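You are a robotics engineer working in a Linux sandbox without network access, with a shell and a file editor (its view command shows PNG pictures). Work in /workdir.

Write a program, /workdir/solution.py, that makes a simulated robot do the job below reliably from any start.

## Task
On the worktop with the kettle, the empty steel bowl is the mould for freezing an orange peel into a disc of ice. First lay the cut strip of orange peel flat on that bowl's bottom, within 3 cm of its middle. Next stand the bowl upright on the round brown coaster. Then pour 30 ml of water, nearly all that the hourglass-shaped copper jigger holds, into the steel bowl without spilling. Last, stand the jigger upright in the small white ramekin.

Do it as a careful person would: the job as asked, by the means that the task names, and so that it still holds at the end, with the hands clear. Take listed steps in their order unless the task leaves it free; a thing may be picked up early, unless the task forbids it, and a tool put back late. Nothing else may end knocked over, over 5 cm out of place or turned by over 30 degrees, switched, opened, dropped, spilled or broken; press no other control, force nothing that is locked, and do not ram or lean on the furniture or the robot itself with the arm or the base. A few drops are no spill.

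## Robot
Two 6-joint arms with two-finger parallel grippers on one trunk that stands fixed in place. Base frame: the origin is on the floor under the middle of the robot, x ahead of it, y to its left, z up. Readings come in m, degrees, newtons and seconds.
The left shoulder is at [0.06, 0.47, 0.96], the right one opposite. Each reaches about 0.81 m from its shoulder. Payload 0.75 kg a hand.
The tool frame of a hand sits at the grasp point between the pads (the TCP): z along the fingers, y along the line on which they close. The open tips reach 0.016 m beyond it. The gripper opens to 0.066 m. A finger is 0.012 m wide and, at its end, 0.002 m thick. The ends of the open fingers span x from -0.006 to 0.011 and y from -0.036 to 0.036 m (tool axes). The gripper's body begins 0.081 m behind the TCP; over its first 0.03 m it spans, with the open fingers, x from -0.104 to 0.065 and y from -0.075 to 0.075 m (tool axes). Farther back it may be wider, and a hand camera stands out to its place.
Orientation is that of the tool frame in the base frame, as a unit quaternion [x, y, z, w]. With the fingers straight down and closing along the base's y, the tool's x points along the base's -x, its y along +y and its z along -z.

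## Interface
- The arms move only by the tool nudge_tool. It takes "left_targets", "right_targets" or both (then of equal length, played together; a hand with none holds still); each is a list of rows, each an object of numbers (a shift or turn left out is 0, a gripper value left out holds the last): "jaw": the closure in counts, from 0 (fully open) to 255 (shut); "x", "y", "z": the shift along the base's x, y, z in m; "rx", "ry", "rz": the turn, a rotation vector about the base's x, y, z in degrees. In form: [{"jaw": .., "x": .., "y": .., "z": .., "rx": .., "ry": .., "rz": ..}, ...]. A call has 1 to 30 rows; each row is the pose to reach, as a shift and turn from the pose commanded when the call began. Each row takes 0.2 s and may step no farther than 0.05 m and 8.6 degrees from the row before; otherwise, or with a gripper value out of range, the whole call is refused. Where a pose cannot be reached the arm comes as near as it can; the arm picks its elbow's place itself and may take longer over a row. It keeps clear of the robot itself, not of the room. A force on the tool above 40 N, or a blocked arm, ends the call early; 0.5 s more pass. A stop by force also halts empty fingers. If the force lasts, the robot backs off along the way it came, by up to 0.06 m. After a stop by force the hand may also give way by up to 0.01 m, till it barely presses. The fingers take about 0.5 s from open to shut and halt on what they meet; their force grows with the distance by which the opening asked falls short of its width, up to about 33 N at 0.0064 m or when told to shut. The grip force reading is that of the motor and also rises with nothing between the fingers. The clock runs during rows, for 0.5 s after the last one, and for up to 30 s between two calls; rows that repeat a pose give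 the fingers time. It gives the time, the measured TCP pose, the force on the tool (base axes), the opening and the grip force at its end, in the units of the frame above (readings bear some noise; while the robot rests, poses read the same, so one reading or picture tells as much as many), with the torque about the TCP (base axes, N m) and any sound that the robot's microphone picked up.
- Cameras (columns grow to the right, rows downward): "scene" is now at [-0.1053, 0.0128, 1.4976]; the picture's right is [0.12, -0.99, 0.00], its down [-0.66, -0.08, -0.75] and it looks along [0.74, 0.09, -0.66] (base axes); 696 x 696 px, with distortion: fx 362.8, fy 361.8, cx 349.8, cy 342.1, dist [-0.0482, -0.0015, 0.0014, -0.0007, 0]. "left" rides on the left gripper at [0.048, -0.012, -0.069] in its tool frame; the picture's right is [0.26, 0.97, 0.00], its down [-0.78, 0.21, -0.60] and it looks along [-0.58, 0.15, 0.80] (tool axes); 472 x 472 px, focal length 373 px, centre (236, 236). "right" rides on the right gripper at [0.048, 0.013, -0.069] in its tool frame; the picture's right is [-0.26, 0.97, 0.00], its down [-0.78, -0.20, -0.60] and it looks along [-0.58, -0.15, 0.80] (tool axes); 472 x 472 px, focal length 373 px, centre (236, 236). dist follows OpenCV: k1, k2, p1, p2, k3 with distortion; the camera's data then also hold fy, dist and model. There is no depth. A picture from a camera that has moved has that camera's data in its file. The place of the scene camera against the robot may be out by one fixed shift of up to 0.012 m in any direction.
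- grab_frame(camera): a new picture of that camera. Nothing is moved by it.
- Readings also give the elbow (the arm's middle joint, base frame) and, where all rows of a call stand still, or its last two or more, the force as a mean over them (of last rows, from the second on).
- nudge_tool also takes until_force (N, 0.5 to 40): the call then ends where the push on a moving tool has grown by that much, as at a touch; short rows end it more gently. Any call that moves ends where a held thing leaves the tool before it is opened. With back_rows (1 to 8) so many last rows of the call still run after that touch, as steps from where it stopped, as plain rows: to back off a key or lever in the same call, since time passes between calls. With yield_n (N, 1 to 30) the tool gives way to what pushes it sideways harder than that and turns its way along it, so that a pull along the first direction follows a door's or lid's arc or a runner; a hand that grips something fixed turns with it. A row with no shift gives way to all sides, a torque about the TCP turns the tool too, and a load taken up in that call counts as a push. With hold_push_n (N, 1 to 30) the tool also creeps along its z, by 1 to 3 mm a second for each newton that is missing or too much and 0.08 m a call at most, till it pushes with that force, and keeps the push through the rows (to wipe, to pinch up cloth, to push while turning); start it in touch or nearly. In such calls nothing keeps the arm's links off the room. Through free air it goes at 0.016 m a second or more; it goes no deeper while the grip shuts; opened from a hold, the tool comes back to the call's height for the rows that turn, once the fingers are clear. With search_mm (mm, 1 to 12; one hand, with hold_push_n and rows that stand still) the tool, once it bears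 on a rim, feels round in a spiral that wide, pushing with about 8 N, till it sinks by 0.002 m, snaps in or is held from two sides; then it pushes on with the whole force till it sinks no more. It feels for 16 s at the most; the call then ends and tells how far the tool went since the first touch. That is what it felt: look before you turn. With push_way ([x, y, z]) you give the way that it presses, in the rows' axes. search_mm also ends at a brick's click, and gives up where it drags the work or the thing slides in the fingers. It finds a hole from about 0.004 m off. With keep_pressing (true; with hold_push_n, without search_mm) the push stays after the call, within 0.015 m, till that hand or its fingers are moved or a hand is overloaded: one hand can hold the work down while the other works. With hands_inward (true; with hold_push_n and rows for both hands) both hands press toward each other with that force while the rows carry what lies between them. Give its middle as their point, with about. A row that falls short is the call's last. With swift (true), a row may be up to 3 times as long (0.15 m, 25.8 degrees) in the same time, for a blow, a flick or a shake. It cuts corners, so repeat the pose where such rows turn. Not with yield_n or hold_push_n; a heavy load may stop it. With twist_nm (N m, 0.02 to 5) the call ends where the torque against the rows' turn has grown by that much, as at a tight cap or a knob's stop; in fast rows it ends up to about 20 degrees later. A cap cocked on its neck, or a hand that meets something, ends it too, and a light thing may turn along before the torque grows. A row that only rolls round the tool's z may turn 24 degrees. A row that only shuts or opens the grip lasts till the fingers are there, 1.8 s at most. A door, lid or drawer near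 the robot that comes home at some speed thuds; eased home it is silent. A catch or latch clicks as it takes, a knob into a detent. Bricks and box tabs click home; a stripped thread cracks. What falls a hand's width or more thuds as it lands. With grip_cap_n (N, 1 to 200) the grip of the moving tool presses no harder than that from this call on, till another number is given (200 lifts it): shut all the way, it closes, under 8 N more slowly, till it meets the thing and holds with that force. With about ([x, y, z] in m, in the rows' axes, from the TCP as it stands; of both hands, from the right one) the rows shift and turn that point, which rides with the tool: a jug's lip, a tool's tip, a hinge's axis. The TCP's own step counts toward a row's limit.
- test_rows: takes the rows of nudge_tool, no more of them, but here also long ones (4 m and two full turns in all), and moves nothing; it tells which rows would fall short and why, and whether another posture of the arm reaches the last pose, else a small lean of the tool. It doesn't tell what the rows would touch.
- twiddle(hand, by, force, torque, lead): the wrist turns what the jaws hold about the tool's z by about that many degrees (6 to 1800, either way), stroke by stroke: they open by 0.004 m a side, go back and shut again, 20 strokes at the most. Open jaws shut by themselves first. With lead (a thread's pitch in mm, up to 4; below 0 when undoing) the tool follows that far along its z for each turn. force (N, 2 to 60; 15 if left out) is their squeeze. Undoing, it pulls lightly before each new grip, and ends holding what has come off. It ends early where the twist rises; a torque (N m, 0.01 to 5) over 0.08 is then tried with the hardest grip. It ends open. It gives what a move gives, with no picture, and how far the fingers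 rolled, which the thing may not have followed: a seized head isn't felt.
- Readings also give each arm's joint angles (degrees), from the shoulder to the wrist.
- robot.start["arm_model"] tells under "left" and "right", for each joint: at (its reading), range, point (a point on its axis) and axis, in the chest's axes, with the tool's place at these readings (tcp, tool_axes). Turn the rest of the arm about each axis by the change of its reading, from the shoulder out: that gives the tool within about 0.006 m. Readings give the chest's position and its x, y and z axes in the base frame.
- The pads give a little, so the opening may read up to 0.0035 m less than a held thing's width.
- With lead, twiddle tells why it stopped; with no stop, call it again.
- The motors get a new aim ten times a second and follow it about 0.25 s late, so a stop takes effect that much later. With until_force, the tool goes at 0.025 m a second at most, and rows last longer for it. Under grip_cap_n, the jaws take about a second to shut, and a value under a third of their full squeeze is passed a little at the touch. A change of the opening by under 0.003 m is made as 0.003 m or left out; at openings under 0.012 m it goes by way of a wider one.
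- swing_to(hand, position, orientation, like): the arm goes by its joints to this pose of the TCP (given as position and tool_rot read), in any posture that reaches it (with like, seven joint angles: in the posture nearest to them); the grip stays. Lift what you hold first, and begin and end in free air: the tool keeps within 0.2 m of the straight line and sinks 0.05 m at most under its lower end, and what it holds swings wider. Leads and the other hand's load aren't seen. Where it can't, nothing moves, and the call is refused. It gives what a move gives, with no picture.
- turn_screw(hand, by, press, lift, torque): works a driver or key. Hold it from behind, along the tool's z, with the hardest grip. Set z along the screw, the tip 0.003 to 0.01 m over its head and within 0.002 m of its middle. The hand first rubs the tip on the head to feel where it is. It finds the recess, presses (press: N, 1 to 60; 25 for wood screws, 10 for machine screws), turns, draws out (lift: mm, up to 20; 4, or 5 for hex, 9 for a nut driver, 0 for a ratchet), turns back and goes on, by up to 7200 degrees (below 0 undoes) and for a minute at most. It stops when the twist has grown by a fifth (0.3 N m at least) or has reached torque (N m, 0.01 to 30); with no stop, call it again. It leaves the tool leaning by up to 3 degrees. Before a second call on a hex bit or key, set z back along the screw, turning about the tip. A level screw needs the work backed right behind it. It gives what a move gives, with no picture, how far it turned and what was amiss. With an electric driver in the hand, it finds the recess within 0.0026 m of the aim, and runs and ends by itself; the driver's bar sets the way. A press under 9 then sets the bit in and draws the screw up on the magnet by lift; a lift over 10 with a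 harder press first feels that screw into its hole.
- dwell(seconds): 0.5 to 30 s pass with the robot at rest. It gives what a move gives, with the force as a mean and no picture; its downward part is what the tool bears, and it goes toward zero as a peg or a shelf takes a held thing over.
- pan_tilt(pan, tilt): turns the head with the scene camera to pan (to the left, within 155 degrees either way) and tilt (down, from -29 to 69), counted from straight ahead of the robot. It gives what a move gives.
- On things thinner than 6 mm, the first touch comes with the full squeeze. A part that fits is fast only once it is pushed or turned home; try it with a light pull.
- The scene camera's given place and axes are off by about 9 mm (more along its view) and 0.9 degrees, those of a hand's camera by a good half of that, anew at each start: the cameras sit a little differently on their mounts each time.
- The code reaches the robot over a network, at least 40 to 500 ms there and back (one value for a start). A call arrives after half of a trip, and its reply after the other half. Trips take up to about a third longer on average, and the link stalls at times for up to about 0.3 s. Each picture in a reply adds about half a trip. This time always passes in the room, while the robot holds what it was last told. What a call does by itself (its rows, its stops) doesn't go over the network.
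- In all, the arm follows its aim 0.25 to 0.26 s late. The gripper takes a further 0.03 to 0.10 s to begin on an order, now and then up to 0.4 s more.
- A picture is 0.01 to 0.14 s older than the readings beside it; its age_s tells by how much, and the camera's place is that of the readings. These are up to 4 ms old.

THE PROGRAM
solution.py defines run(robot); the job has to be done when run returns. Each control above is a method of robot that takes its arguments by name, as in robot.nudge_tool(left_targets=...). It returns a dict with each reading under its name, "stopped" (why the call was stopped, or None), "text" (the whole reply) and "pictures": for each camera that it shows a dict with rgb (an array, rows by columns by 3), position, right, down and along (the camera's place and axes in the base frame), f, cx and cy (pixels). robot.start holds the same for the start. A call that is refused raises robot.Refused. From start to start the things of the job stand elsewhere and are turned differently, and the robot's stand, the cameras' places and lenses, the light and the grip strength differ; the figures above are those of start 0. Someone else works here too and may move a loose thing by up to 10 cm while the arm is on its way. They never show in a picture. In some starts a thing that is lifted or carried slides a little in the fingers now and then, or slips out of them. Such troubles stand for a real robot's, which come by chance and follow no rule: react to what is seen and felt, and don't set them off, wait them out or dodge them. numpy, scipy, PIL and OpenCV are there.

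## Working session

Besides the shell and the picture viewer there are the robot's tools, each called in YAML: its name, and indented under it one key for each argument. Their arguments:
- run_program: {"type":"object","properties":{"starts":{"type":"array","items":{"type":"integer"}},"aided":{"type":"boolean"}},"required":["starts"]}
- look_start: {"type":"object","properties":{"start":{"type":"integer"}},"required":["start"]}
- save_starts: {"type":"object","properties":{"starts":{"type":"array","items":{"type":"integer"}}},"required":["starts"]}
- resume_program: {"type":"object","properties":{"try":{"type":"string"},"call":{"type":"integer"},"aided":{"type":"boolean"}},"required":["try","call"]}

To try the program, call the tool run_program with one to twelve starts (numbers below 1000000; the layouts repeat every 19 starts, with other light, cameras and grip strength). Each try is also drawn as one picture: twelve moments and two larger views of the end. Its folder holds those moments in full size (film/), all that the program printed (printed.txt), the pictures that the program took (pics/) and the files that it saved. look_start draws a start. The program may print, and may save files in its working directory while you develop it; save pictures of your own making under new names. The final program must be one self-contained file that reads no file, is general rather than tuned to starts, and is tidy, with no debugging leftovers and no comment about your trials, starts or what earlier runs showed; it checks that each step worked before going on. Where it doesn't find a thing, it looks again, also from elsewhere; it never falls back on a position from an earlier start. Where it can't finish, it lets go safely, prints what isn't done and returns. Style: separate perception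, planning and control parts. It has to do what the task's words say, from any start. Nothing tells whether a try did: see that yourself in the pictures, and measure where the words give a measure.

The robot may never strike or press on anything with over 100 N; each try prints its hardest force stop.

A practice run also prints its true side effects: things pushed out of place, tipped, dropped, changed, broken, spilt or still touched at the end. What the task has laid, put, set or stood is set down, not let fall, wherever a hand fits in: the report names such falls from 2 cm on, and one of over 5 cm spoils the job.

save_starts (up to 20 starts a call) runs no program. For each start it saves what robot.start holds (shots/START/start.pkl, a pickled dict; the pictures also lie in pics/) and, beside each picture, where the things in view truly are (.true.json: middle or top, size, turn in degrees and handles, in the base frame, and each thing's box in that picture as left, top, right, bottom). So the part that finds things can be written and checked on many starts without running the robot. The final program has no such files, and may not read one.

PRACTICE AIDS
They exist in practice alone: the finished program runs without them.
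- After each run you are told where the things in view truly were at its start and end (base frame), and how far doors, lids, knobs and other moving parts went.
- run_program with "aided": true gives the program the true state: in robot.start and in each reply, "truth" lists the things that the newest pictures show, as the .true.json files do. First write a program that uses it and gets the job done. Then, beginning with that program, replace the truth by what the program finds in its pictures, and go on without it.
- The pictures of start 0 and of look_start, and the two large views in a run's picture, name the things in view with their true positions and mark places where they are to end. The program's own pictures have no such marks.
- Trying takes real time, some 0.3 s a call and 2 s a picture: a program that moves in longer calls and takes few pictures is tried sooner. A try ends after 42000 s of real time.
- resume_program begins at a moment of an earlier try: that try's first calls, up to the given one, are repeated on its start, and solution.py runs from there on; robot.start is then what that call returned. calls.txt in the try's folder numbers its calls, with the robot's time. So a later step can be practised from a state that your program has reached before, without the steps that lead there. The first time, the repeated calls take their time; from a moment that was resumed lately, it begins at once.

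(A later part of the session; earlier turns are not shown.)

run_program:
  starts: [694,698,700,701,703,704,705,706,707,708,709,715]

```text
start 694: the program ran to its end; ended at 263 s after 213 calls; force stops 0; side effects: none; picture: runs/057_start694/film.png
truly, at the start (base frame, m): orange peel middle [0.43, 0.18, 0.914]; steel cube bowl middle [0.577, 0.377, 0.938], turned 76.0 degrees; coaster middle [0.486, 0.097, 0.913], turned 136.0 degrees; tall copper jigger middle [0.451, -0.114, 0.971], turned -150.0 degrees; ramekin middle [0.627, -0.104, 0.933], turned -108.0 degrees; kettle switch middle [0.599, -0.403, 0.948], turned to 0.0 degrees (shut 0.0, open 14.0); kettle lid middle [0.673, -0.321, 1.125], turned to -0.0 degrees (shut 0.0, open 82.0); kettle middle [0.682, -0.348, 1.024], turned -70.0 degrees
truly, at the end (base frame, m): orange peel middle [0.488, 0.102, 0.924]; steel cube bowl middle [0.483, 0.098, 0.944], turned 51.0 degrees; tall copper jigger middle [0.632, -0.104, 0.979], turned -152.0 degrees; ramekin middle [0.627, -0.104, 0.933], turned -108.0 degrees; kettle lid middle [0.673, -0.321, 1.125], turned to -0.0 degrees (shut 0.0, open 82.0); kettle base middle [0.671, -0.318, 0.921], turned -70.0 degrees; kettle middle [0.682, -0.348, 1.024], turned -70.0 degrees; orange middle [0.761, 0.053, 0.953]; orange middle [0.806, -0.011, 0.953]; white fruit bowl middle [0.807, 0.035, 0.934], turned -90.0 degrees; orange middle [0.854, 0.051, 0.953]; top sink run drawer middle [0.574, 0.205, 0.787], slid to 0.0 (shut 0.0, open 0.475); kettle base cord middle [0.876, -0.398, 0.946]
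truly, parts that move: kettle switch turns from 0 (shut) to 14 (open) degrees: 0 at the start, 0 to 0 on the way, 0 at the end; kettle lid turns from 0 (shut) to 82 (open) degrees: -0 at the start, -0 to -0 on the way, -0 at the end; top sink run drawer slides from 0 (shut) to 475 (open) mm: 0 at the start, 0 to 0 on the way, 0 at the end; second sink run drawer slides from 0 (shut) to 475 (open) mm: 0 at the start, 0 to 0 on the way, 0 at the end; third sink run drawer slides from 0 (shut) to 475 (open) mm: 0 at the start, 0 to 0 on the way, 0 at the end
Done.

start 698: the program ran to its end; ended at 509 s after 349 calls; force stops 0; side effects: none; picture: runs/057_start698/film.png
truly, at the start (base frame, m): orange peel middle [0.38, 0.08, 0.914]; steel cube bowl middle [0.421, 0.246, 0.938], turned -16.0 degrees; coaster middle [0.436, -0.01, 0.913], turned 119.0 degrees; tall copper jigger middle [0.463, -0.122, 0.971], turned 110.0 degrees; ramekin middle [0.576, -0.095, 0.933], turned 98.0 degrees; kettle switch middle [0.549, -0.503, 0.948], turned to 0.0 degrees (shut 0.0, open 14.0); kettle lid middle [0.623, -0.421, 1.125], turned to -0.0 degrees (shut 0.0, open 82.0); kettle middle [0.632, -0.448, 1.024], turned -70.0 degrees; kettle base middle [0.621, -0.418, 0.921], turned -70.0 degrees
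truly, at the end (base frame, m): orange peel middle [0.436, -0.004, 0.924]; steel cube bowl middle [0.434, -0.005, 0.944], turned -39.0 degrees; tall copper jigger middle [0.578, -0.096, 0.979], turned 74.0 degrees; ramekin middle [0.576, -0.095, 0.933], turned 98.0 degrees; orange middle [0.711, -0.047, 0.953]; orange middle [0.756, -0.111, 0.953]; white fruit bowl middle [0.757, -0.065, 0.934], turned -90.0 degrees; kettle lid middle [0.623, -0.421, 1.125], turned to -0.0 degrees (shut 0.0, open 82.0); kettle base middle [0.621, -0.418, 0.921], turned -70.0 degrees; kettle middle [0.632, -0.448, 1.024], turned -70.0 degrees; orange middle [0.804, -0.049, 0.953]; kettle switch middle [0.549, -0.503, 0.948], turned to 0.0 degrees (shut 0.0, open 14.0); top sink run drawer middle [0.524, 0.105, 0.787], slid to 0.0 (shut 0.0, open 0.475)
truly, parts that move: kettle switch turns from 0 (shut) to 14 (open) degrees: 0 at the start, 0 to 0 on the way, 0 at the end; kettle lid turns from 0 (shut) to 82 (open) degrees: -0 at the start, -0 to -0 on the way, -0 at the end; top sink run drawer slides from 0 (shut) to 475 (open) mm: 0 at the start, 0 to 0 on the way, 0 at the end; second sink run drawer slides from 0 (shut) to 475 (open) mm: 0 at the start, 0 to 0 on the way, 0 at the end; third sink run drawer slides from 0 (shut) to 475 (open) mm: 0 at the start, 0 to 0 on the way, 0 at the end
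Trouble: the peel has slipped from the fingers
Trouble: the peel has slipped from the fingers
Trouble: the peel has not turned over
Done.

start 700: the program ran to its end; ended at 334 s after 218 calls; force stops 0; side effects: none; picture: runs/057_start700/film.png
truly, at the start (base frame, m): orange peel middle [0.33, 0.13, 0.914]; steel cube bowl middle [0.397, 0.266, 0.938], turned 18.0 degrees; coaster middle [0.349, 0.029, 0.913], turned 139.0 degrees; tall copper jigger middle [0.333, -0.217, 0.971], turned 76.0 degrees; ramekin middle [0.481, -0.047, 0.933], turned 95.0 degrees; kettle switch middle [0.499, -0.453, 0.948], turned to 0.0 degrees (shut 0.0, open 14.0); kettle lid middle [0.573, -0.371, 1.125], turned to -0.0 degrees (shut 0.0, open 82.0); kettle middle [0.582, -0.398, 1.024], turned -70.0 degrees; kettle base middle [0.571, -0.368, 0.921], turned -70.0 degrees; top sink run drawer middle [0.474, 0.155, 0.787], slid to 0.0 (shut 0.0, open 0.475)
truly, at the end (base frame, m): orange peel middle [0.34, 0.025, 0.924]; steel cube bowl middle [0.347, 0.029, 0.944], turned -17.0 degrees; tall copper jigger middle [0.479, -0.041, 0.979], turned 79.0 degrees; ramekin middle [0.481, -0.047, 0.933], turned 95.0 degrees; orange middle [0.661, 0.003, 0.953]; orange middle [0.706, -0.061, 0.953]; kettle lid middle [0.573, -0.371, 1.125], turned to -0.0 degrees (shut 0.0, open 82.0); white fruit bowl middle [0.707, -0.015, 0.934], turned -90.0 degrees; kettle base middle [0.571, -0.368, 0.921], turned -70.0 degrees; kettle middle [0.582, -0.398, 1.024], turned -70.0 degrees; orange middle [0.754, 0.001, 0.953]; kettle switch middle [0.499, -0.453, 0.948], turned to 0.0 degrees (shut 0.0, open 14.0); top sink run drawer middle [0.474, 0.155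, 0.787], slid to 0.0 (shut 0.0, open 0.475)
truly, parts that move: kettle switch turns from 0 (shut) to 14 (open) degrees: 0 at the start, 0 to 0 on the way, 0 at the end; kettle lid turns from 0 (shut) to 82 (open) degrees: -0 at the start, -0 to -0 on the way, -0 at the end; top sink run drawer slides from 0 (shut) to 475 (open) mm: 0 at the start, 0 to 0 on the way, 0 at the end; second sink run drawer slides from 0 (shut) to 475 (open) mm: 0 at the start, 0 to 0 on the way, 0 at the end; tap lever turns from 0 (shut) to 40 (open) degrees: 0 at the start, 0 to 0 on the way, 0 at the end; tap spout turns from 0 (shut) to 60 (open) degrees: 0 at the start, 0 to 0 on the way, 0 at the end
Done.

start 701: the program ran to its end; ended at 257 s after 204 calls; force stops 0; side effects: none; picture: runs/057_start701/film.png
truly, at the start (base frame, m): orange peel middle [0.33, 0.08, 0.914]; steel cube bowl middle [0.388, 0.319, 0.938], turned 64.0 degrees; coaster middle [0.461, -0.012, 0.913], turned -15.0 degrees; tall copper jigger middle [0.39, -0.146, 0.971], turned 111.0 degrees; ramekin middle [0.525, -0.217, 0.933], turned -10.0 degrees; kettle lid middle [0.573, -0.421, 1.125], turned to -0.0 degrees (shut 0.0, open 82.0); kettle switch middle [0.499, -0.503, 0.948], turned to 0.0 degrees (shut 0.0, open 14.0); kettle middle [0.582, -0.448, 1.024], turned -70.0 degrees; kettle base middle [0.571, -0.418, 0.921], turned -70.0 degrees; top sink run drawer middle [0.474, 0.105, 0.787], slid to 0.0 (shut 0.0, open 0.475)
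truly, at the end (base frame, m): orange peel middle [0.459, -0.006, 0.924]; steel cube bowl middle [0.46, -0.012, 0.944], turned 35.0 degrees; tall copper jigger middle [0.526, -0.218, 0.979], turned 98.0 degrees; ramekin middle [0.525, -0.217, 0.933], turned -10.0 degrees; kettle base middle [0.571, -0.418, 0.921], turned -70.0 degrees; kettle lid middle [0.573, -0.421, 1.125], turned to -0.0 degrees (shut 0.0, open 82.0); kettle middle [0.582, -0.448, 1.024], turned -70.0 degrees; orange middle [0.661, -0.047, 0.953]; kettle switch middle [0.499, -0.503, 0.948], turned to 0.0 degrees (shut 0.0, open 14.0); orange middle [0.706, -0.111, 0.953]; white fruit bowl middle [0.707, -0.065, 0.934], turned -90.0 degrees; orange middle [0.754, -0.049, 0.953]; top sink run drawer middle [0.474, 0.105, 0.787], slid to 0.0 (shut 0.0, open 0.475); kettle base cord middle [0.776, -0.498, 0.946]
truly, parts that move: kettle lid turns from 0 (shut) to 82 (open) degrees: -0 at the start, -0 to -0 on the way, -0 at the end; kettle switch turns from 0 (shut) to 14 (open) degrees: 0 at the start, 0 to 0 on the way, 0 at the end; top sink run drawer slides from 0 (shut) to 475 (open) mm: 0 at the start, 0 to 0 on the way, 0 at the end; second sink run drawer slides from 0 (shut) to 475 (open) mm: 0 at the start, 0 to 0 on the way, 0 at the end
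Done.

start 703: the program ran to its end; ended at 265 s after 207 calls; force stops 0; side effects: none; picture: runs/057_start703/film.png
truly, at the start (base frame, m): orange peel middle [0.43, 0.08, 0.914]; steel cube bowl middle [0.507, 0.322, 0.938], turned 59.0 degrees; coaster middle [0.525, 0.093, 0.913], turned 162.0 degrees; tall copper jigger middle [0.505, -0.277, 0.971], turned -52.0 degrees; ramekin middle [0.552, -0.078, 0.933], turned -1.0 degrees; kettle switch middle [0.599, -0.503, 0.948], turned to 0.0 degrees (shut 0.0, open 14.0); kettle lid middle [0.673, -0.421, 1.125], turned to -0.0 degrees (shut 0.0, open 82.0); kettle middle [0.682, -0.448, 1.024], turned -70.0 degrees; kettle base middle [0.671, -0.418, 0.921], turned -70.0 degrees
truly, at the end (base frame, m): orange peel middle [0.526, 0.093, 0.924]; steel cube bowl middle [0.523, 0.091, 0.944], turned 48.0 degrees; tall copper jigger middle [0.553, -0.077, 0.979], turned -85.0 degrees; ramekin middle [0.552, -0.078, 0.933], turned -1.0 degrees; orange middle [0.761, -0.047, 0.953]; top sink run drawer middle [0.574, 0.105, 0.787], slid to 0.0 (shut 0.0, open 0.475); orange middle [0.806, -0.111, 0.953]; white fruit bowl middle [0.807, -0.065, 0.934], turned -90.0 degrees; kettle base middle [0.671, -0.418, 0.921], turned -70.0 degrees; kettle lid middle [0.673, -0.421, 1.125], turned to -0.0 degrees (shut 0.0, open 82.0); orange middle [0.854, -0.049, 0.953]; kettle middle [0.682, -0.448, 1.024], turned -70.0 degrees; kettle switch middle [0.599, -0.503, 0.948], turned to 0.0 degrees (shut 0.0, open 14.0); second sink run drawer middle [0.574, 0.105, 0.641], slid to 0.0 (shut 0.0, open 0.475)
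truly, parts that move: kettle switch turns from 0 (shut) to 14 (open) degrees: 0 at the start, 0 to 0 on the way, 0 at the end; kettle lid turns from 0 (shut) to 82 (open) degrees: -0 at the start, -0 to -0 on the way, -0 at the end; top sink run drawer slides from 0 (shut) to 475 (open) mm: 0 at the start, 0 to 0 on the way, 0 at the end; second sink run drawer slides from 0 (shut) to 475 (open) mm: 0 at the start, 0 to 0 on the way, 0 at the end; third sink run drawer slides from 0 (shut) to 475 (open) mm: 0 at the start, 0 to 0 on the way, 0 at the end
Done.

start 704: the program ran to its end; ended at 305 s after 212 calls; force stops 0; side effects: none; picture: runs/057_start704/film.png
truly, at the start (base frame, m): orange peel middle [0.38, 0.18, 0.914]; steel cube bowl middle [0.559, 0.365, 0.938], turned 94.0 degrees; coaster middle [0.539, 0.169, 0.913], turned 123.0 degrees; tall copper jigger middle [0.314, -0.042, 0.971], turned 5.0 degrees; ramekin middle [0.549, -0.044, 0.933], turned 137.0 degrees; kettle switch middle [0.549, -0.403, 0.948], turned to 0.0 degrees (shut 0.0, open 14.0); kettle lid middle [0.623, -0.321, 1.125], turned to -0.0 degrees (shut 0.0, open 82.0); kettle middle [0.632, -0.348, 1.024], turned -70.0 degrees; kettle base middle [0.621, -0.318, 0.921], turned -70.0 degrees
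truly, at the end (base frame, m): orange peel middle [0.544, 0.168, 0.924]; steel cube bowl middle [0.541, 0.165, 0.944], turned 75.0 degrees; tall copper jigger middle [0.544, -0.049, 0.979], turned 7.0 degrees; ramekin middle [0.549, -0.044, 0.933], turned 137.0 degrees; orange middle [0.711, 0.053, 0.953]; orange middle [0.756, -0.011, 0.953]; white fruit bowl middle [0.757, 0.035, 0.934], turned -90.0 degrees; top sink run drawer middle [0.524, 0.205, 0.787], slid to 0.0 (shut 0.0, open 0.475); orange middle [0.804, 0.051, 0.953]; kettle switch middle [0.549, -0.403, 0.948], turned to 0.0 degrees (shut 0.0, open 14.0); kettle lid middle [0.623, -0.321, 1.125], turned to -0.0 degrees (shut 0.0, open 82.0); kettle base middle [0.621, -0.318, 0.921], turned -70.0 degrees; kettle middle [0.632, -0.348, 1.024], turned -70.0 degrees; second sink run drawer middle [0.524, 0.205, 0.641], slid to 0.0 (shut 0.0, open 0.475)
truly, parts that move: kettle switch turns from 0 (shut) to 14 (open) degrees: 0 at the start, 0 to 0 on the way, 0 at the end; kettle lid turns from 0 (shut) to 82 (open) degrees: -0 at the start, -0 to -0 on the way, -0 at the end; top sink run drawer slides from 0 (shut) to 475 (open) mm: 0 at the start, 0 to 0 on the way, 0 at the end; second sink run drawer slides from 0 (shut) to 475 (open) mm: 0 at the start, 0 to 0 on the way, 0 at the end; third sink run drawer slides from 0 (shut) to 475 (open) mm: 0 at the start, 0 to 0 on the way, 0 at the end
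Done.

start 705: the program ran to its end; ended at 300 s after 213 calls; force stops 0; side effects: none; picture: runs/057_start705/film.png
truly, at the start (base frame, m): orange peel middle [0.38, 0.03, 0.914]; steel cube bowl middle [0.652, 0.183, 0.938], turned -80.0 degrees; coaster middle [0.46, -0.02, 0.913], turned -14.0 degrees; tall copper jigger middle [0.445, -0.137, 0.971], turned 174.0 degrees; ramekin middle [0.534, -0.245, 0.933], turned -154.0 degrees
truly, at the end (base frame, m): orange peel middle [0.437, -0.014, 0.924]; steel cube bowl middle [0.448, -0.018, 0.944], turned -128.0 degrees; tall copper jigger middle [0.535, -0.246, 0.979], turned 142.0 degrees; ramekin middle [0.534, -0.245, 0.933], turned -154.0 degrees; kettle lid middle [0.623, -0.471, 1.125], turned to -0.0 degrees (shut 0.0, open 82.0); kettle middle [0.632, -0.498, 1.024], turned -70.0 degrees; kettle base middle [0.621, -0.468, 0.921], turned -70.0 degrees; kettle switch middle [0.549, -0.553, 0.948], turned to 0.0 degrees (shut 0.0, open 14.0); orange middle [0.756, -0.161, 0.953]; orange middle [0.711, -0.097, 0.953]; white fruit bowl middle [0.757, -0.115, 0.934], turned -90.0 degrees; orange middle [0.804, -0.099, 0.953]; kettle base cord middle [0.826, -0.548, 0.946]; top sink run drawer middle [0.524, 0.055, 0.787], slid to 0.0 (shut 0.0, open 0.475)
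truly, parts that move: kettle lid turns from 0 (shut) to 82 (open) degrees: -0 at the start, -0 to -0 on the way, -0 at the end; kettle switch turns from 0 (shut) to 14 (open) degrees: 0 at the start, 0 to 0 on the way, 0 at the end; top sink run drawer slides from 0 (shut) to 475 (open) mm: 0 at the start, 0 to 0 on the way, 0 at the end; second sink run drawer slides from 0 (shut) to 475 (open) mm: 0 at the start, 0 to 0 on the way, 0 at the end; third sink run drawer slides from 0 (shut) to 475 (open) mm: 0 at the start, 0 to 0 on the way, 0 at the end; tap lever turns from 0 (shut) to 40 (open) degrees: 0 at the start, 0 to 0 on the way, 0 at the end
Done.

start 706: the program ran to its end; ended at 242 s after 205 calls; force stops 0; side effects: none; picture: runs/057_start706/film.png
truly, at the start (base frame, m): orange peel middle [0.33, 0.13, 0.914]; steel cube bowl middle [0.559, 0.32, 0.938], turned 36.0 degrees; coaster middle [0.507, 0.085, 0.913], turned -64.0 degrees; tall copper jigger middle [0.383, 0.009, 0.971], turned -66.0 degrees; ramekin middle [0.518, -0.147, 0.933], turned 149.0 degrees; kettle switch middle [0.499, -0.453, 0.948], turned to 0.0 degrees (shut 0.0, open 14.0); kettle lid middle [0.573, -0.371, 1.125], turned to -0.0 degrees (shut 0.0, open 82.0); kettle middle [0.582, -0.398, 1.024], turned -70.0 degrees; kettle base middle [0.571, -0.368, 0.921], turned -70.0 degrees; top sink run drawer middle [0.474, 0.155, 0.787], slid to 0.0 (shut 0.0, open 0.475)
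truly, at the end (base frame, m): orange peel middle [0.51, 0.088, 0.924]; steel cube bowl middle [0.511, 0.084, 0.944], turned -3.0 degrees; tall copper jigger middle [0.525, -0.154, 0.979], turned -89.0 degrees; ramekin middle [0.518, -0.147, 0.933], turned 149.0 degrees; kettle base middle [0.571, -0.368, 0.921], turned -70.0 degrees; kettle lid middle [0.573, -0.371, 1.125], turned to -0.0 degrees (shut 0.0, open 82.0); kettle middle [0.582, -0.398, 1.024], turned -70.0 degrees; orange middle [0.661, 0.003, 0.953]; orange middle [0.706, -0.061, 0.953]; kettle switch middle [0.499, -0.453, 0.948], turned to 0.0 degrees (shut 0.0, open 14.0); white fruit bowl middle [0.707, -0.015, 0.934], turned -90.0 degrees; orange middle [0.754, 0.001, 0.953]; top sink run drawer middle [0.474, 0.155, 0.787], slid to 0.0 (shut 0.0, open 0.475); kettle base cord middle [0.776, -0.448, 0.946]
truly, parts that move: kettle switch turns from 0 (shut) to 14 (open) degrees: 0 at the start, 0 to 0 on the way, 0 at the end; kettle lid turns from 0 (shut) to 82 (open) degrees: -0 at the start, -0 to -0 on the way, -0 at the end; top sink run drawer slides from 0 (shut) to 475 (open) mm: 0 at the start, 0 to 0 on the way, 0 at the end; second sink run drawer slides from 0 (shut) to 475 (open) mm: 0 at the start, 0 to 0 on the way, 0 at the end; tap lever turns from 0 (shut) to 40 (open) degrees: 0 at the start, 0 to 0 on the way, 0 at the end
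Done.

start 707: the program ran to its end; ended at 243 s after 191 calls; force stops 0; side effects: none; picture: runs/057_start707/film.png
truly, at the start (base frame, m): orange peel middle [0.33, 0.13, 0.914]; steel cube bowl middle [0.472, 0.373, 0.938], turned -148.0 degrees; coaster middle [0.47, 0.01, 0.913], turned 111.0 degrees; tall copper jigger middle [0.339, 0.005, 0.971], turned -27.0 degrees; ramekin middle [0.514, -0.121, 0.933], turned 93.0 degrees; kettle switch middle [0.499, -0.453, 0.948], turned to 0.0 degrees (shut 0.0, open 14.0); kettle lid middle [0.573, -0.371, 1.125], turned to -0.0 degrees (shut 0.0, open 82.0); kettle middle [0.582, -0.398, 1.024], turned -70.0 degrees; kettle base middle [0.571, -0.368, 0.921], turned -70.0 degrees
truly, at the end (base frame, m): orange peel middle [0.469, 0.018, 0.924]; steel cube bowl middle [0.466, 0.015, 0.944], turned 166.0 degrees; tall copper jigger middle [0.512, -0.121, 0.979], turned -35.0 degrees; ramekin middle [0.514, -0.121, 0.933], turned 93.0 degrees; kettle base middle [0.571, -0.368, 0.921], turned -70.0 degrees; kettle lid middle [0.573, -0.371, 1.125], turned to -0.0 degrees (shut 0.0, open 82.0); kettle middle [0.582, -0.398, 1.024], turned -70.0 degrees; orange middle [0.661, 0.003, 0.953]; orange middle [0.706, -0.061, 0.953]; kettle switch middle [0.499, -0.453, 0.948], turned to 0.0 degrees (shut 0.0, open 14.0); white fruit bowl middle [0.707, -0.015, 0.934], turned -90.0 degrees; orange middle [0.754, 0.001, 0.953]; top sink run drawer middle [0.474, 0.155, 0.787], slid to 0.0 (shut 0.0, open 0.475)
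truly, parts that move: kettle switch turns from 0 (shut) to 14 (open) degrees: 0 at the start, 0 to 0 on the way, 0 at the end; kettle lid turns from 0 (shut) to 82 (open) degrees: -0 at the start, -0 to -0 on the way, -0 at the end; top sink run drawer slides from 0 (shut) to 475 (open) mm: 0 at the start, 0 to 0 on the way, 0 at the end; second sink run drawer slides from 0 (shut) to 475 (open) mm: 0 at the start, 0 to 0 on the way, 0 at the end; tap lever turns from 0 (shut) to 40 (open) degrees: 0 at the start, 0 to 0 on the way, 0 at the end
Done.

start 708: the program ran to its end; ended at 284 s after 205 calls; force stops 0; side effects: none; picture: runs/057_start708/film.png
truly, at the start (base frame, m): orange peel middle [0.33, 0.13, 0.914]; steel cube bowl middle [0.521, 0.354, 0.938], turned -12.0 degrees; coaster middle [0.338, -0.003, 0.913], turned -153.0 degrees; tall copper jigger middle [0.442, -0.166, 0.971], turned -164.0 degrees; ramekin middle [0.535, -0.116, 0.933], turned -3.0 degrees; kettle switch middle [0.499, -0.453, 0.948], turned to 0.0 degrees (shut 0.0, open 14.0); kettle lid middle [0.573, -0.371, 1.125], turned to -0.0 degrees (shut 0.0, open 82.0); kettle middle [0.582, -0.398, 1.024], turned -70.0 degrees; kettle base middle [0.571, -0.368, 0.921], turned -70.0 degrees; top sink run drawer middle [0.474, 0.155, 0.787], slid to 0.0 (shut 0.0, open 0.475)
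truly, at the end (base frame, m): orange peel middle [0.342, 0.002, 0.924]; steel cube bowl middle [0.339, -0.003, 0.944], turned -64.0 degrees; tall copper jigger middle [0.543, -0.115, 0.979], turned -169.0 degrees; ramekin middle [0.535, -0.116, 0.933], turned -3.0 degrees; orange middle [0.661, 0.003, 0.953]; orange middle [0.706, -0.061, 0.953]; kettle base middle [0.571, -0.368, 0.921], turned -70.0 degrees; kettle lid middle [0.573, -0.371, 1.125], turned to -0.0 degrees (shut 0.0, open 82.0); kettle middle [0.582, -0.398, 1.024], turned -70.0 degrees; white fruit bowl middle [0.707, -0.015, 0.934], turned -90.0 degrees; kettle switch middle [0.499, -0.453, 0.948], turned to 0.0 degrees (shut 0.0, open 14.0); orange middle [0.754, 0.001, 0.953]; top sink run drawer middle [0.474, 0.155, 0.787], slid to 0.0 (shut 0.0, open 0.475)
truly, parts that move: kettle switch turns from 0 (shut) to 14 (open) degrees: 0 at the start, 0 to 0 on the way, 0 at the end; kettle lid turns from 0 (shut) to 82 (open) degrees: -0 at the start, -0 to -0 on the way, -0 at the end; top sink run drawer slides from 0 (shut) to 475 (open) mm: 0 at the start, 0 to 0 on the way, 0 at the end; second sink run drawer slides from 0 (shut) to 475 (open) mm: 0 at the start, 0 to 0 on the way, 0 at the end; tap lever turns from 0 (shut) to 40 (open) degrees: 0 at the start, 0 to 0 on the way, 0 at the end
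Done.

start 709: the program ran to its end; ended at 330 s after 247 calls; force stops 0; side effects: none; picture: runs/057_start709/film.png
truly, at the start (base frame, m): orange peel middle [0.43, 0.13, 0.914]; steel cube bowl middle [0.436, 0.286, 0.938], turned -103.0 degrees; coaster middle [0.542, 0.069, 0.913], turned 68.0 degrees; tall copper jigger middle [0.467, -0.111, 0.971], turned 77.0 degrees; ramekin middle [0.603, -0.097, 0.933], turned 126.0 degrees; kettle switch middle [0.599, -0.453, 0.948], turned to 0.0 degrees (shut 0.0, open 14.0); kettle lid middle [0.673, -0.371, 1.125], turned to -0.0 degrees (shut 0.0, open 82.0); kettle middle [0.682, -0.398, 1.024], turned -70.0 degrees
truly, at the end (base frame, m): orange peel middle [0.537, 0.063, 0.924]; steel cube bowl middle [0.538, 0.069, 0.944], turned -117.0 degrees; tall copper jigger middle [0.599, -0.094, 0.979], turned 67.0 degrees; ramekin middle [0.603, -0.097, 0.933], turned 127.0 degrees; orange middle [0.761, 0.003, 0.953]; orange middle [0.806, -0.061, 0.953]; kettle base middle [0.671, -0.368, 0.921], turned -70.0 degrees; white fruit bowl middle [0.807, -0.015, 0.934], turned -90.0 degrees; kettle middle [0.682, -0.398, 1.024], turned -70.0 degrees; kettle lid middle [0.673, -0.371, 1.125], turned to -0.0 degrees (shut 0.0, open 82.0); top sink run drawer middle [0.574, 0.155, 0.787], slid to 0.0 (shut 0.0, open 0.475); kettle switch middle [0.599, -0.453, 0.948], turned to 0.0 degrees (shut 0.0, open 14.0); orange middle [0.854, 0.001, 0.953]
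truly, parts that move: kettle switch turns from 0 (shut) to 14 (open) degrees: 0 at the start, 0 to 0 on the way, 0 at the end; kettle lid turns from 0 (shut) to 82 (open) degrees: -0 at the start, -0 to -0 on the way, -0 at the end; top sink run drawer slides from 0 (shut) to 475 (open) mm: 0 at the start, 0 to 0 on the way, 0 at the end; second sink run drawer slides from 0 (shut) to 475 (open) mm: 0 at the start, 0 to 0 on the way, 0 at the end; tap lever turns from 0 (shut) to 40 (open) degrees: 0 at the start, 0 to 0 on the way, 0 at the end; tap spout turns from 0 (shut) to 60 (open) degrees: 0 at the start, 0 to 0 on the way, 0 at the end
Done.

start 715: the program ran to its end; ended at 434 s after 256 calls; force stops 0; side effects: none; picture: runs/057_start715/film.png
truly, at the start (base frame, m): orange peel middle [0.38, 0.13, 0.914]; steel cube bowl middle [0.509, 0.331, 0.938], turned 123.0 degrees; coaster middle [0.45, 0.088, 0.913], turned 53.0 degrees; tall copper jigger middle [0.367, -0.17, 0.971], turned -31.0 degrees; ramekin middle [0.573, -0.107, 0.933], turned 0.0 degrees; kettle switch middle [0.549, -0.453, 0.948], turned to 0.0 degrees (shut 0.0, open 14.0); kettle lid middle [0.623, -0.371, 1.125], turned to -0.0 degrees (shut 0.0, open 82.0); kettle middle [0.632, -0.398, 1.024], turned -70.0 degrees; kettle base middle [0.621, -0.368, 0.921], turned -70.0 degrees
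truly, at the end (base frame, m): orange peel middle [0.458, 0.092, 0.924]; steel cube bowl middle [0.454, 0.086, 0.944], turned 99.0 degrees; tall copper jigger middle [0.575, -0.107, 0.979], turned -40.0 degrees; ramekin middle [0.573, -0.107, 0.933], turned 0.0 degrees; orange middle [0.711, 0.003, 0.953]; orange middle [0.756, -0.061, 0.953]; kettle lid middle [0.623, -0.371, 1.125], turned to -0.0 degrees (shut 0.0, open 82.0); kettle base middle [0.621, -0.368, 0.921], turned -70.0 degrees; kettle middle [0.632, -0.398, 1.024], turned -70.0 degrees; white fruit bowl middle [0.757, -0.015, 0.934], turned -90.0 degrees; kettle switch middle [0.549, -0.453, 0.948], turned to 0.0 degrees (shut 0.0, open 14.0); orange middle [0.804, 0.001, 0.953]; top sink run drawer middle [0.524, 0.155, 0.787], slid to 0.0 (shut 0.0, open 0.475)
truly, parts that move: kettle switch turns from 0 (shut) to 14 (open) degrees: 0 at the start, 0 to 0 on the way, 0 at the end; kettle lid turns from 0 (shut) to 82 (open) degrees: -0 at the start, -0 to -0 on the way, -0 at the end; top sink run drawer slides from 0 (shut) to 475 (open) mm: 0 at the start, 0 to 0 on the way, 0 at the end; second sink run drawer slides from 0 (shut) to 475 (open) mm: 0 at the start, 0 to 0 on the way, 0 at the end; third sink run drawer slides from 0 (shut) to 475 (open) mm: 0 at the start, 0 to 0 on the way, 0 at the end
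Trouble: the peel has not turned over
Done.
```

```bash
cd /workdir && md5sum solution.py && ls -d runs/057* && ls runs/057*698* runs/057*698*/pics runs/057*698*/film && cat runs/057*698*/printed.txt
```

```text
24b85161b127a01f56b21a913b6d18da  solution.py
runs/057_start694
runs/057_start698
runs/057_start700
runs/057_start701
runs/057_start703
runs/057_start704
runs/057_start705
runs/057_start706
runs/057_start707
runs/057_start708
runs/057_start709
runs/057_start715
runs/057_start698:
calls.txt
film
film.png
pics
printed.txt
solution.py

runs/057_start698/film:
00_0s.png
01_33s.png
02_66s.png
03_112s.png
04_163s.png
05_225s.png
06_317s.png
07_371s.png
08_420s.png
09_454s.png
10_486s.png
11_509s.png

runs/057_start698/pics:
000_left.json
000_left.png
000_right.json
000_right.png
000_scene.json
000_scene.png
002_scene.json
002_scene.png
003_left.json
003_left.png
007_right.json
007_right.png
009_scene.json
009_scene.png
010_scene.json
010_scene.png
015_left.json
015_left.png
020_left.json
020_left.png
025_scene.json
025_scene.png
026_left.json
026_left.png
028_left.json
028_left.png
041_left.json
041_left.png
045_left.json
045_left.png
048_scene.json
048_scene.png
049_left.json
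049_left.png
050_left.json
050_left.png
051_left.json
051_left.png
059_scene.json
059_scene.png
064_left.json
064_left.png
069_left.json
069_left.png
074_scene.json
074_scene.png
075_left.json
075_left.png
080_left.json
080_left.png
093_left.json
093_left.png
095_left.json
095_left.png
099_scene.json
099_scene.png
100_left.json
100_left.png
101_left.json
101_left.png
102_left.json
102_left.png
109_scene.json
109_scene.png
115_left.json
115_left.png
119_left.json
119_left.png
123_scene.json
123_scene.png
124_left.json
124_left.png
126_left.json
126_left.png
143_left.json
143_left.png
145_left.json
145_left.png
147_left.json
147_left.png
152_scene.json
152_scene.png
153_left.json
153_left.png
175_left.json
175_left.png
176_scene.json
176_scene.png
180_scene.json
180_scene.png
184_left.json
184_left.png
187_left.json
187_left.png
194_scene.json
194_scene.png
195_left.json
195_left.png
197_left.json
197_left.png
209_left.json
209_left.png
212_left.json
212_left.png
216_scene.json
216_scene.png
217_left.json
217_left.png
239_left.json
239_left.png
240_left.json
240_left.png
243_left.json
243_left.png
247_scene.json
247_scene.png
248_left.json
248_left.png
250_left.json
250_left.png
260_left.json
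260_left.png
262_left.json
262_left.png
268_scene.json
268_scene.png
269_left.json
269_left.png
270_left.json
270_left.png
275_scene.json
275_scene.png
282_left.json
282_left.png
283_scene.json
283_scene.png
286_scene.json
286_scene.png
287_left.json
287_left.png
290_left.json
290_left.png
297_scene.json
297_scene.png
303_scene.json
303_scene.png
318_left.json
318_left.png
324_left.json
324_left.png
327_scene.json
327_scene.png
328_scene.json
328_scene.png
329_scene.json
329_scene.png
334_right.json
334_right.png
337_right.json
337_right.png
340_right.json
340_right.png
346_scene.json
346_scene.png
347_right.json
347_right.png
351_right.json
351_right.png
354_right.json
354_right.png
364_right.json
364_right.png
370_scene.json
370_scene.png
371_right.json
371_right.png
374_right.json
374_right.png
375_scene.json
375_scene.png
378_scene.json
378_scene.png
381_right.json
381_right.png
382_scene.json
382_scene.png
Trouble: the peel has slipped from the fingers
Trouble: the peel has slipped from the fingers
Trouble: the peel has not turned over
Done.
```

```bash
cd /workdir && python3 -c "
import glob,cv2,numpy as np
T=[]
for d in sorted(glob.glob('runs/057*')):
    f=sorted(glob.glob(d+'/pics/*_scene.png'))[-1]
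    im=cv2.imread(f)[200:460,210:560]
    im=cv2.resize(im,None,fx=1.4,fy=1.4,interpolation=cv2.INTER_CUBIC)
    cv2.putText(im,d[-3:],(5,22),0,0.7,(0,0,255),2)
    T.append(im)
cv2.imwrite('pics/v057_end.png',np.vstack([np.hstack(T[i:i+4]) for i in range(0,12,4)]))
"; for d in runs/057*; do echo $d $(md5sum < $d/solution.py | cut -c1-8) $(tr '\n' '|' < $d/printed.txt); done
```

```text
runs/057_start694 24b85161 Done.|
runs/057_start698 24b85161 Trouble: the peel has slipped from the fingers|Trouble: the peel has slipped from the fingers|Trouble: the peel has not turned over|Done.|
runs/057_start700 24b85161 Done.|
runs/057_start701 24b85161 Done.|
runs/057_start703 24b85161 Done.|
runs/057_start704 24b85161 Done.|
runs/057_start705 24b85161 Done.|
runs/057_start706 24b85161 Done.|
runs/057_start707 24b85161 Done.|
runs/057_start708 24b85161 Done.|
runs/057_start709 24b85161 Done.|
runs/057_start715 24b85161 Trouble: the peel has not turned over|Done.|
```

View /workdir/pics/v057_end.png

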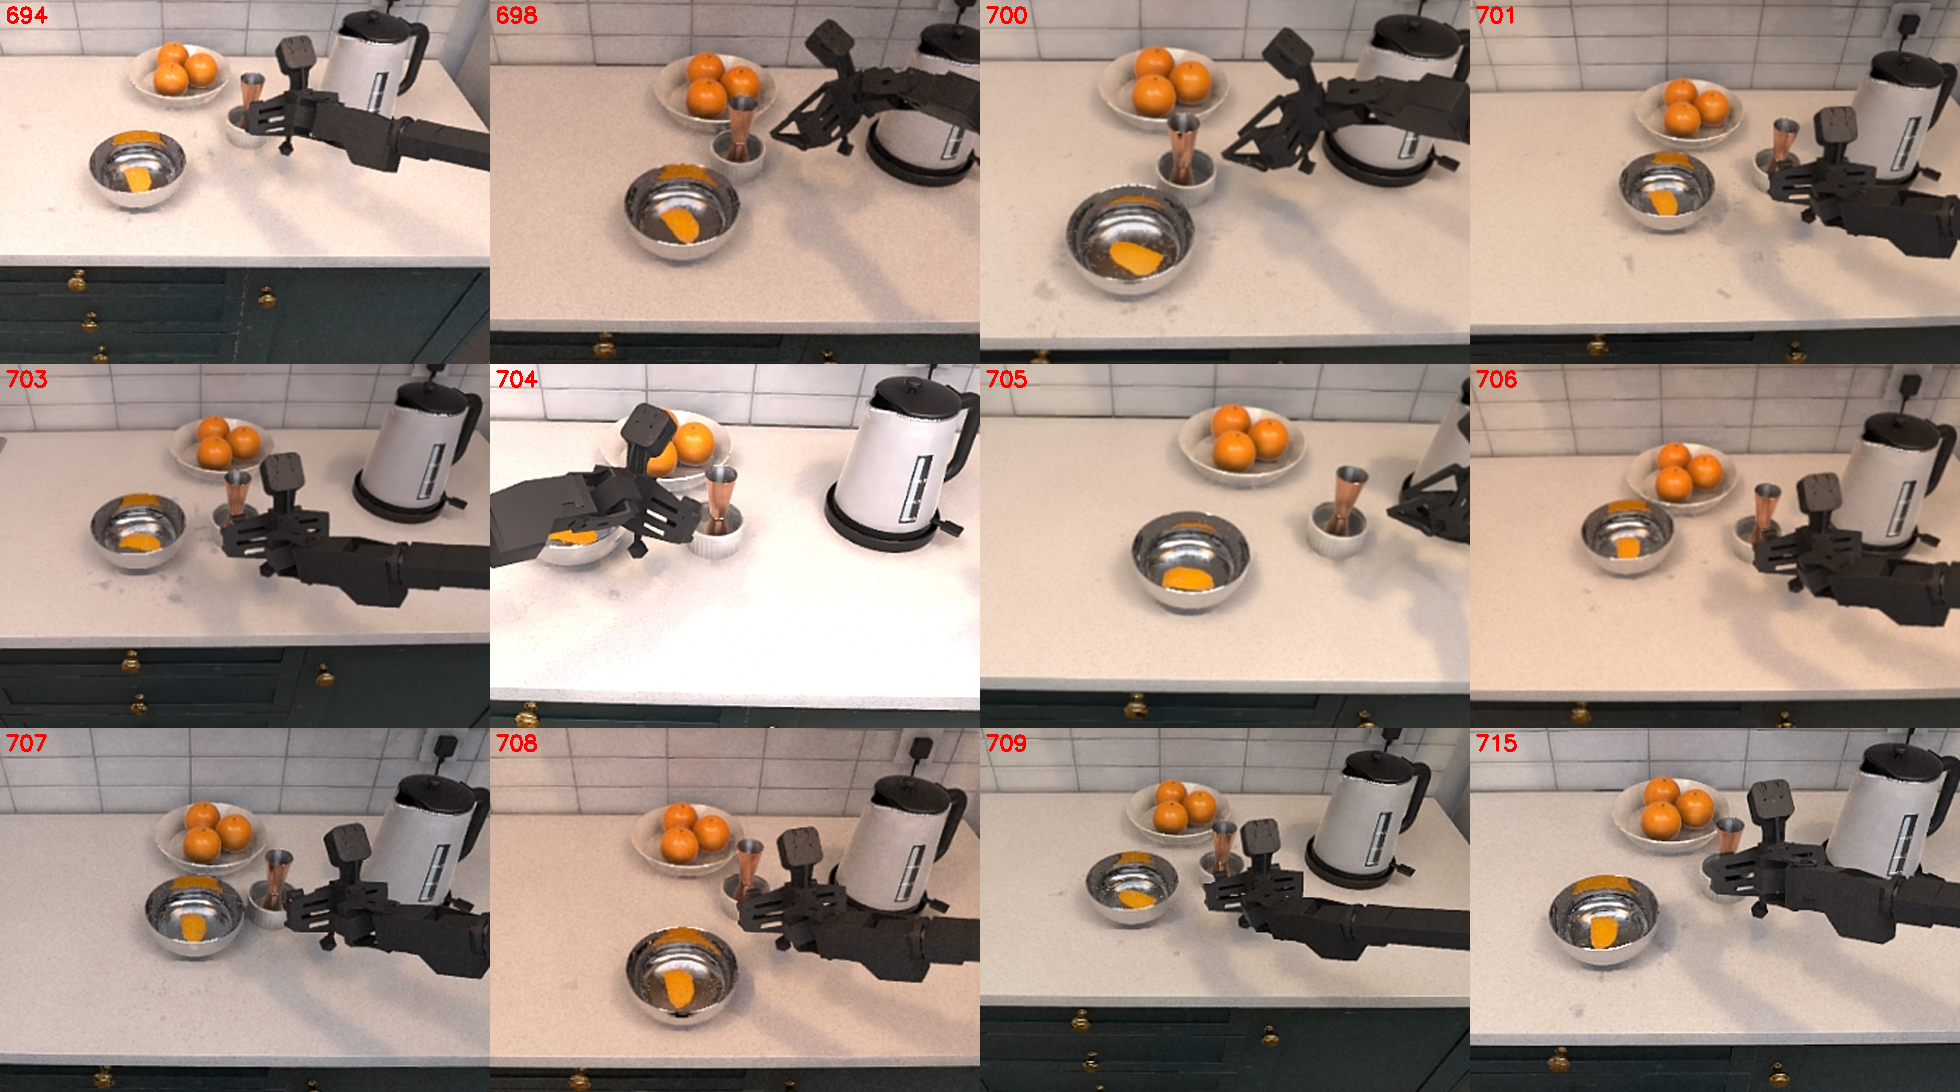

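View /workdir/runs/057_start698/film.png

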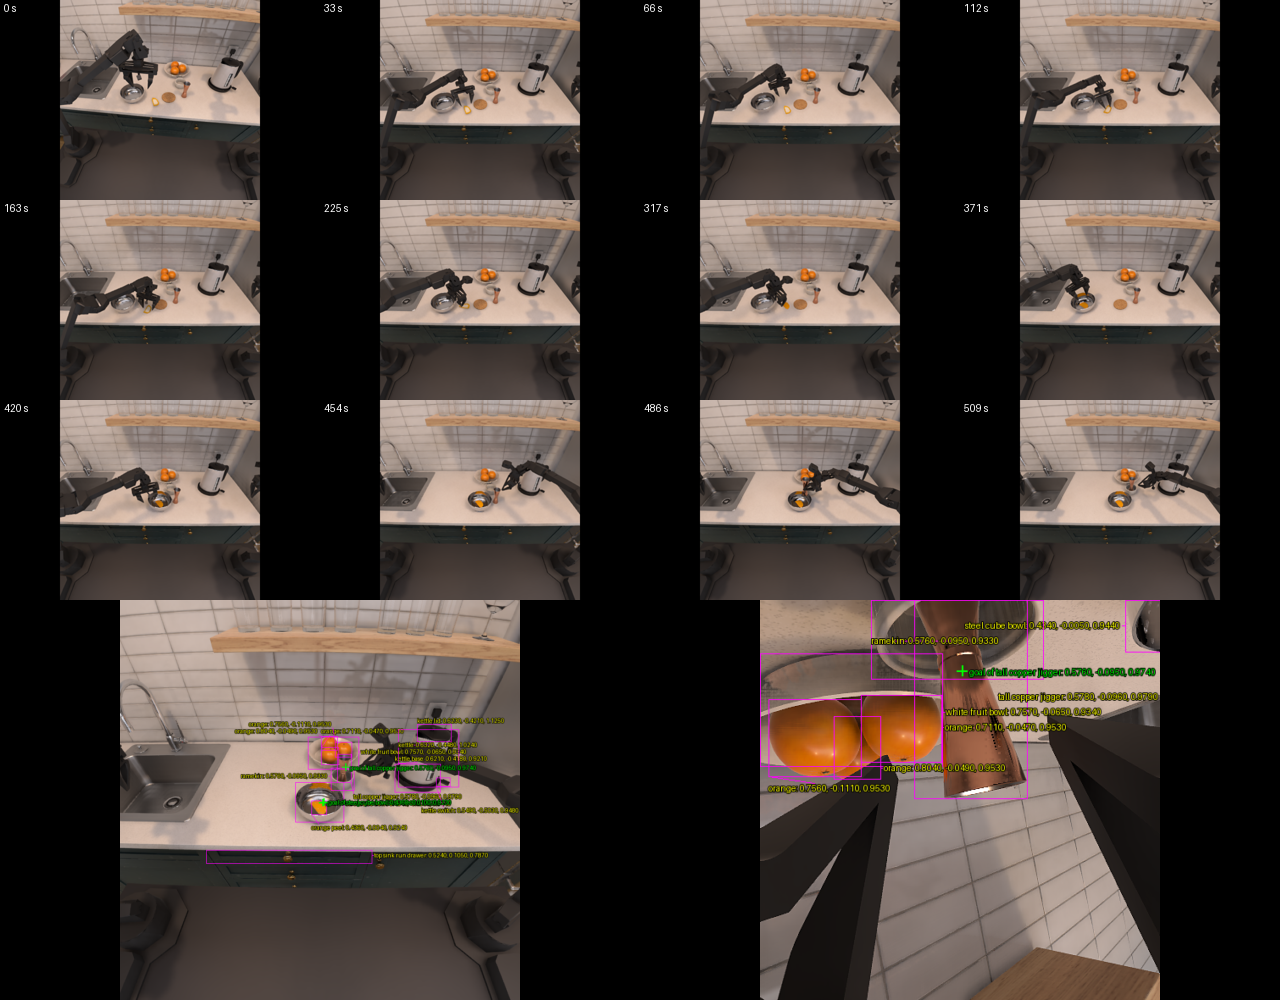

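```bash
cd /workdir && python3 -c "
import glob,cv2,numpy as np
R=[]
for s in (700,701,703,706):
    d='runs/057_start%d'%s
    fs=sorted(glob.glob(d+'/pics/*_scene.png'))
    T=[]
    for f in (fs[1],fs[-1]):
        im=cv2.imread(f)[270:460,210:470]
        im=cv2.resize(im,None,fx=1.9,fy=1.9,interpolation=cv2.INTER_CUBIC)
        cv2.putText(im,str(s)+' '+f.split('/')[-1][:3],(5,22),0,0.7,(0,0,255),2)
        T.append(im)
    R.append(np.vstack(T))
cv2.imwrite('pics/v057_specks.png',np.hstack(R))
"; python3 -m py_compile solution.py && grep -nE "open\(|imread|imwrite|pickle|truth|np\.load|np\.save" solution.py; wc -l solution.py
```

```text
2096 solution.py
```

View /workdir/pics/v057_specks.png

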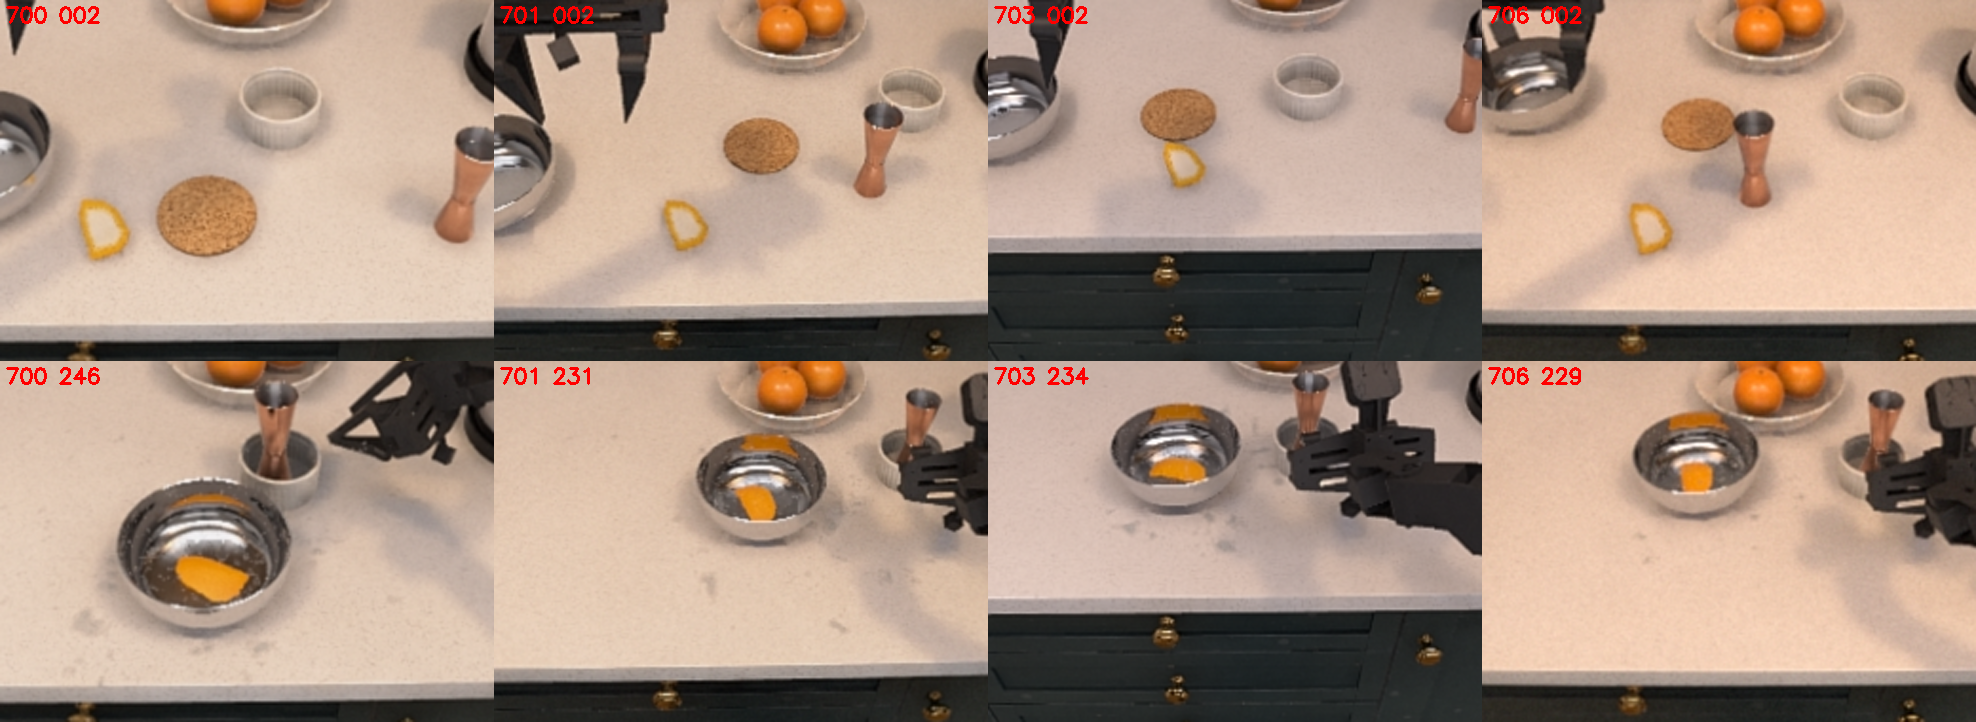

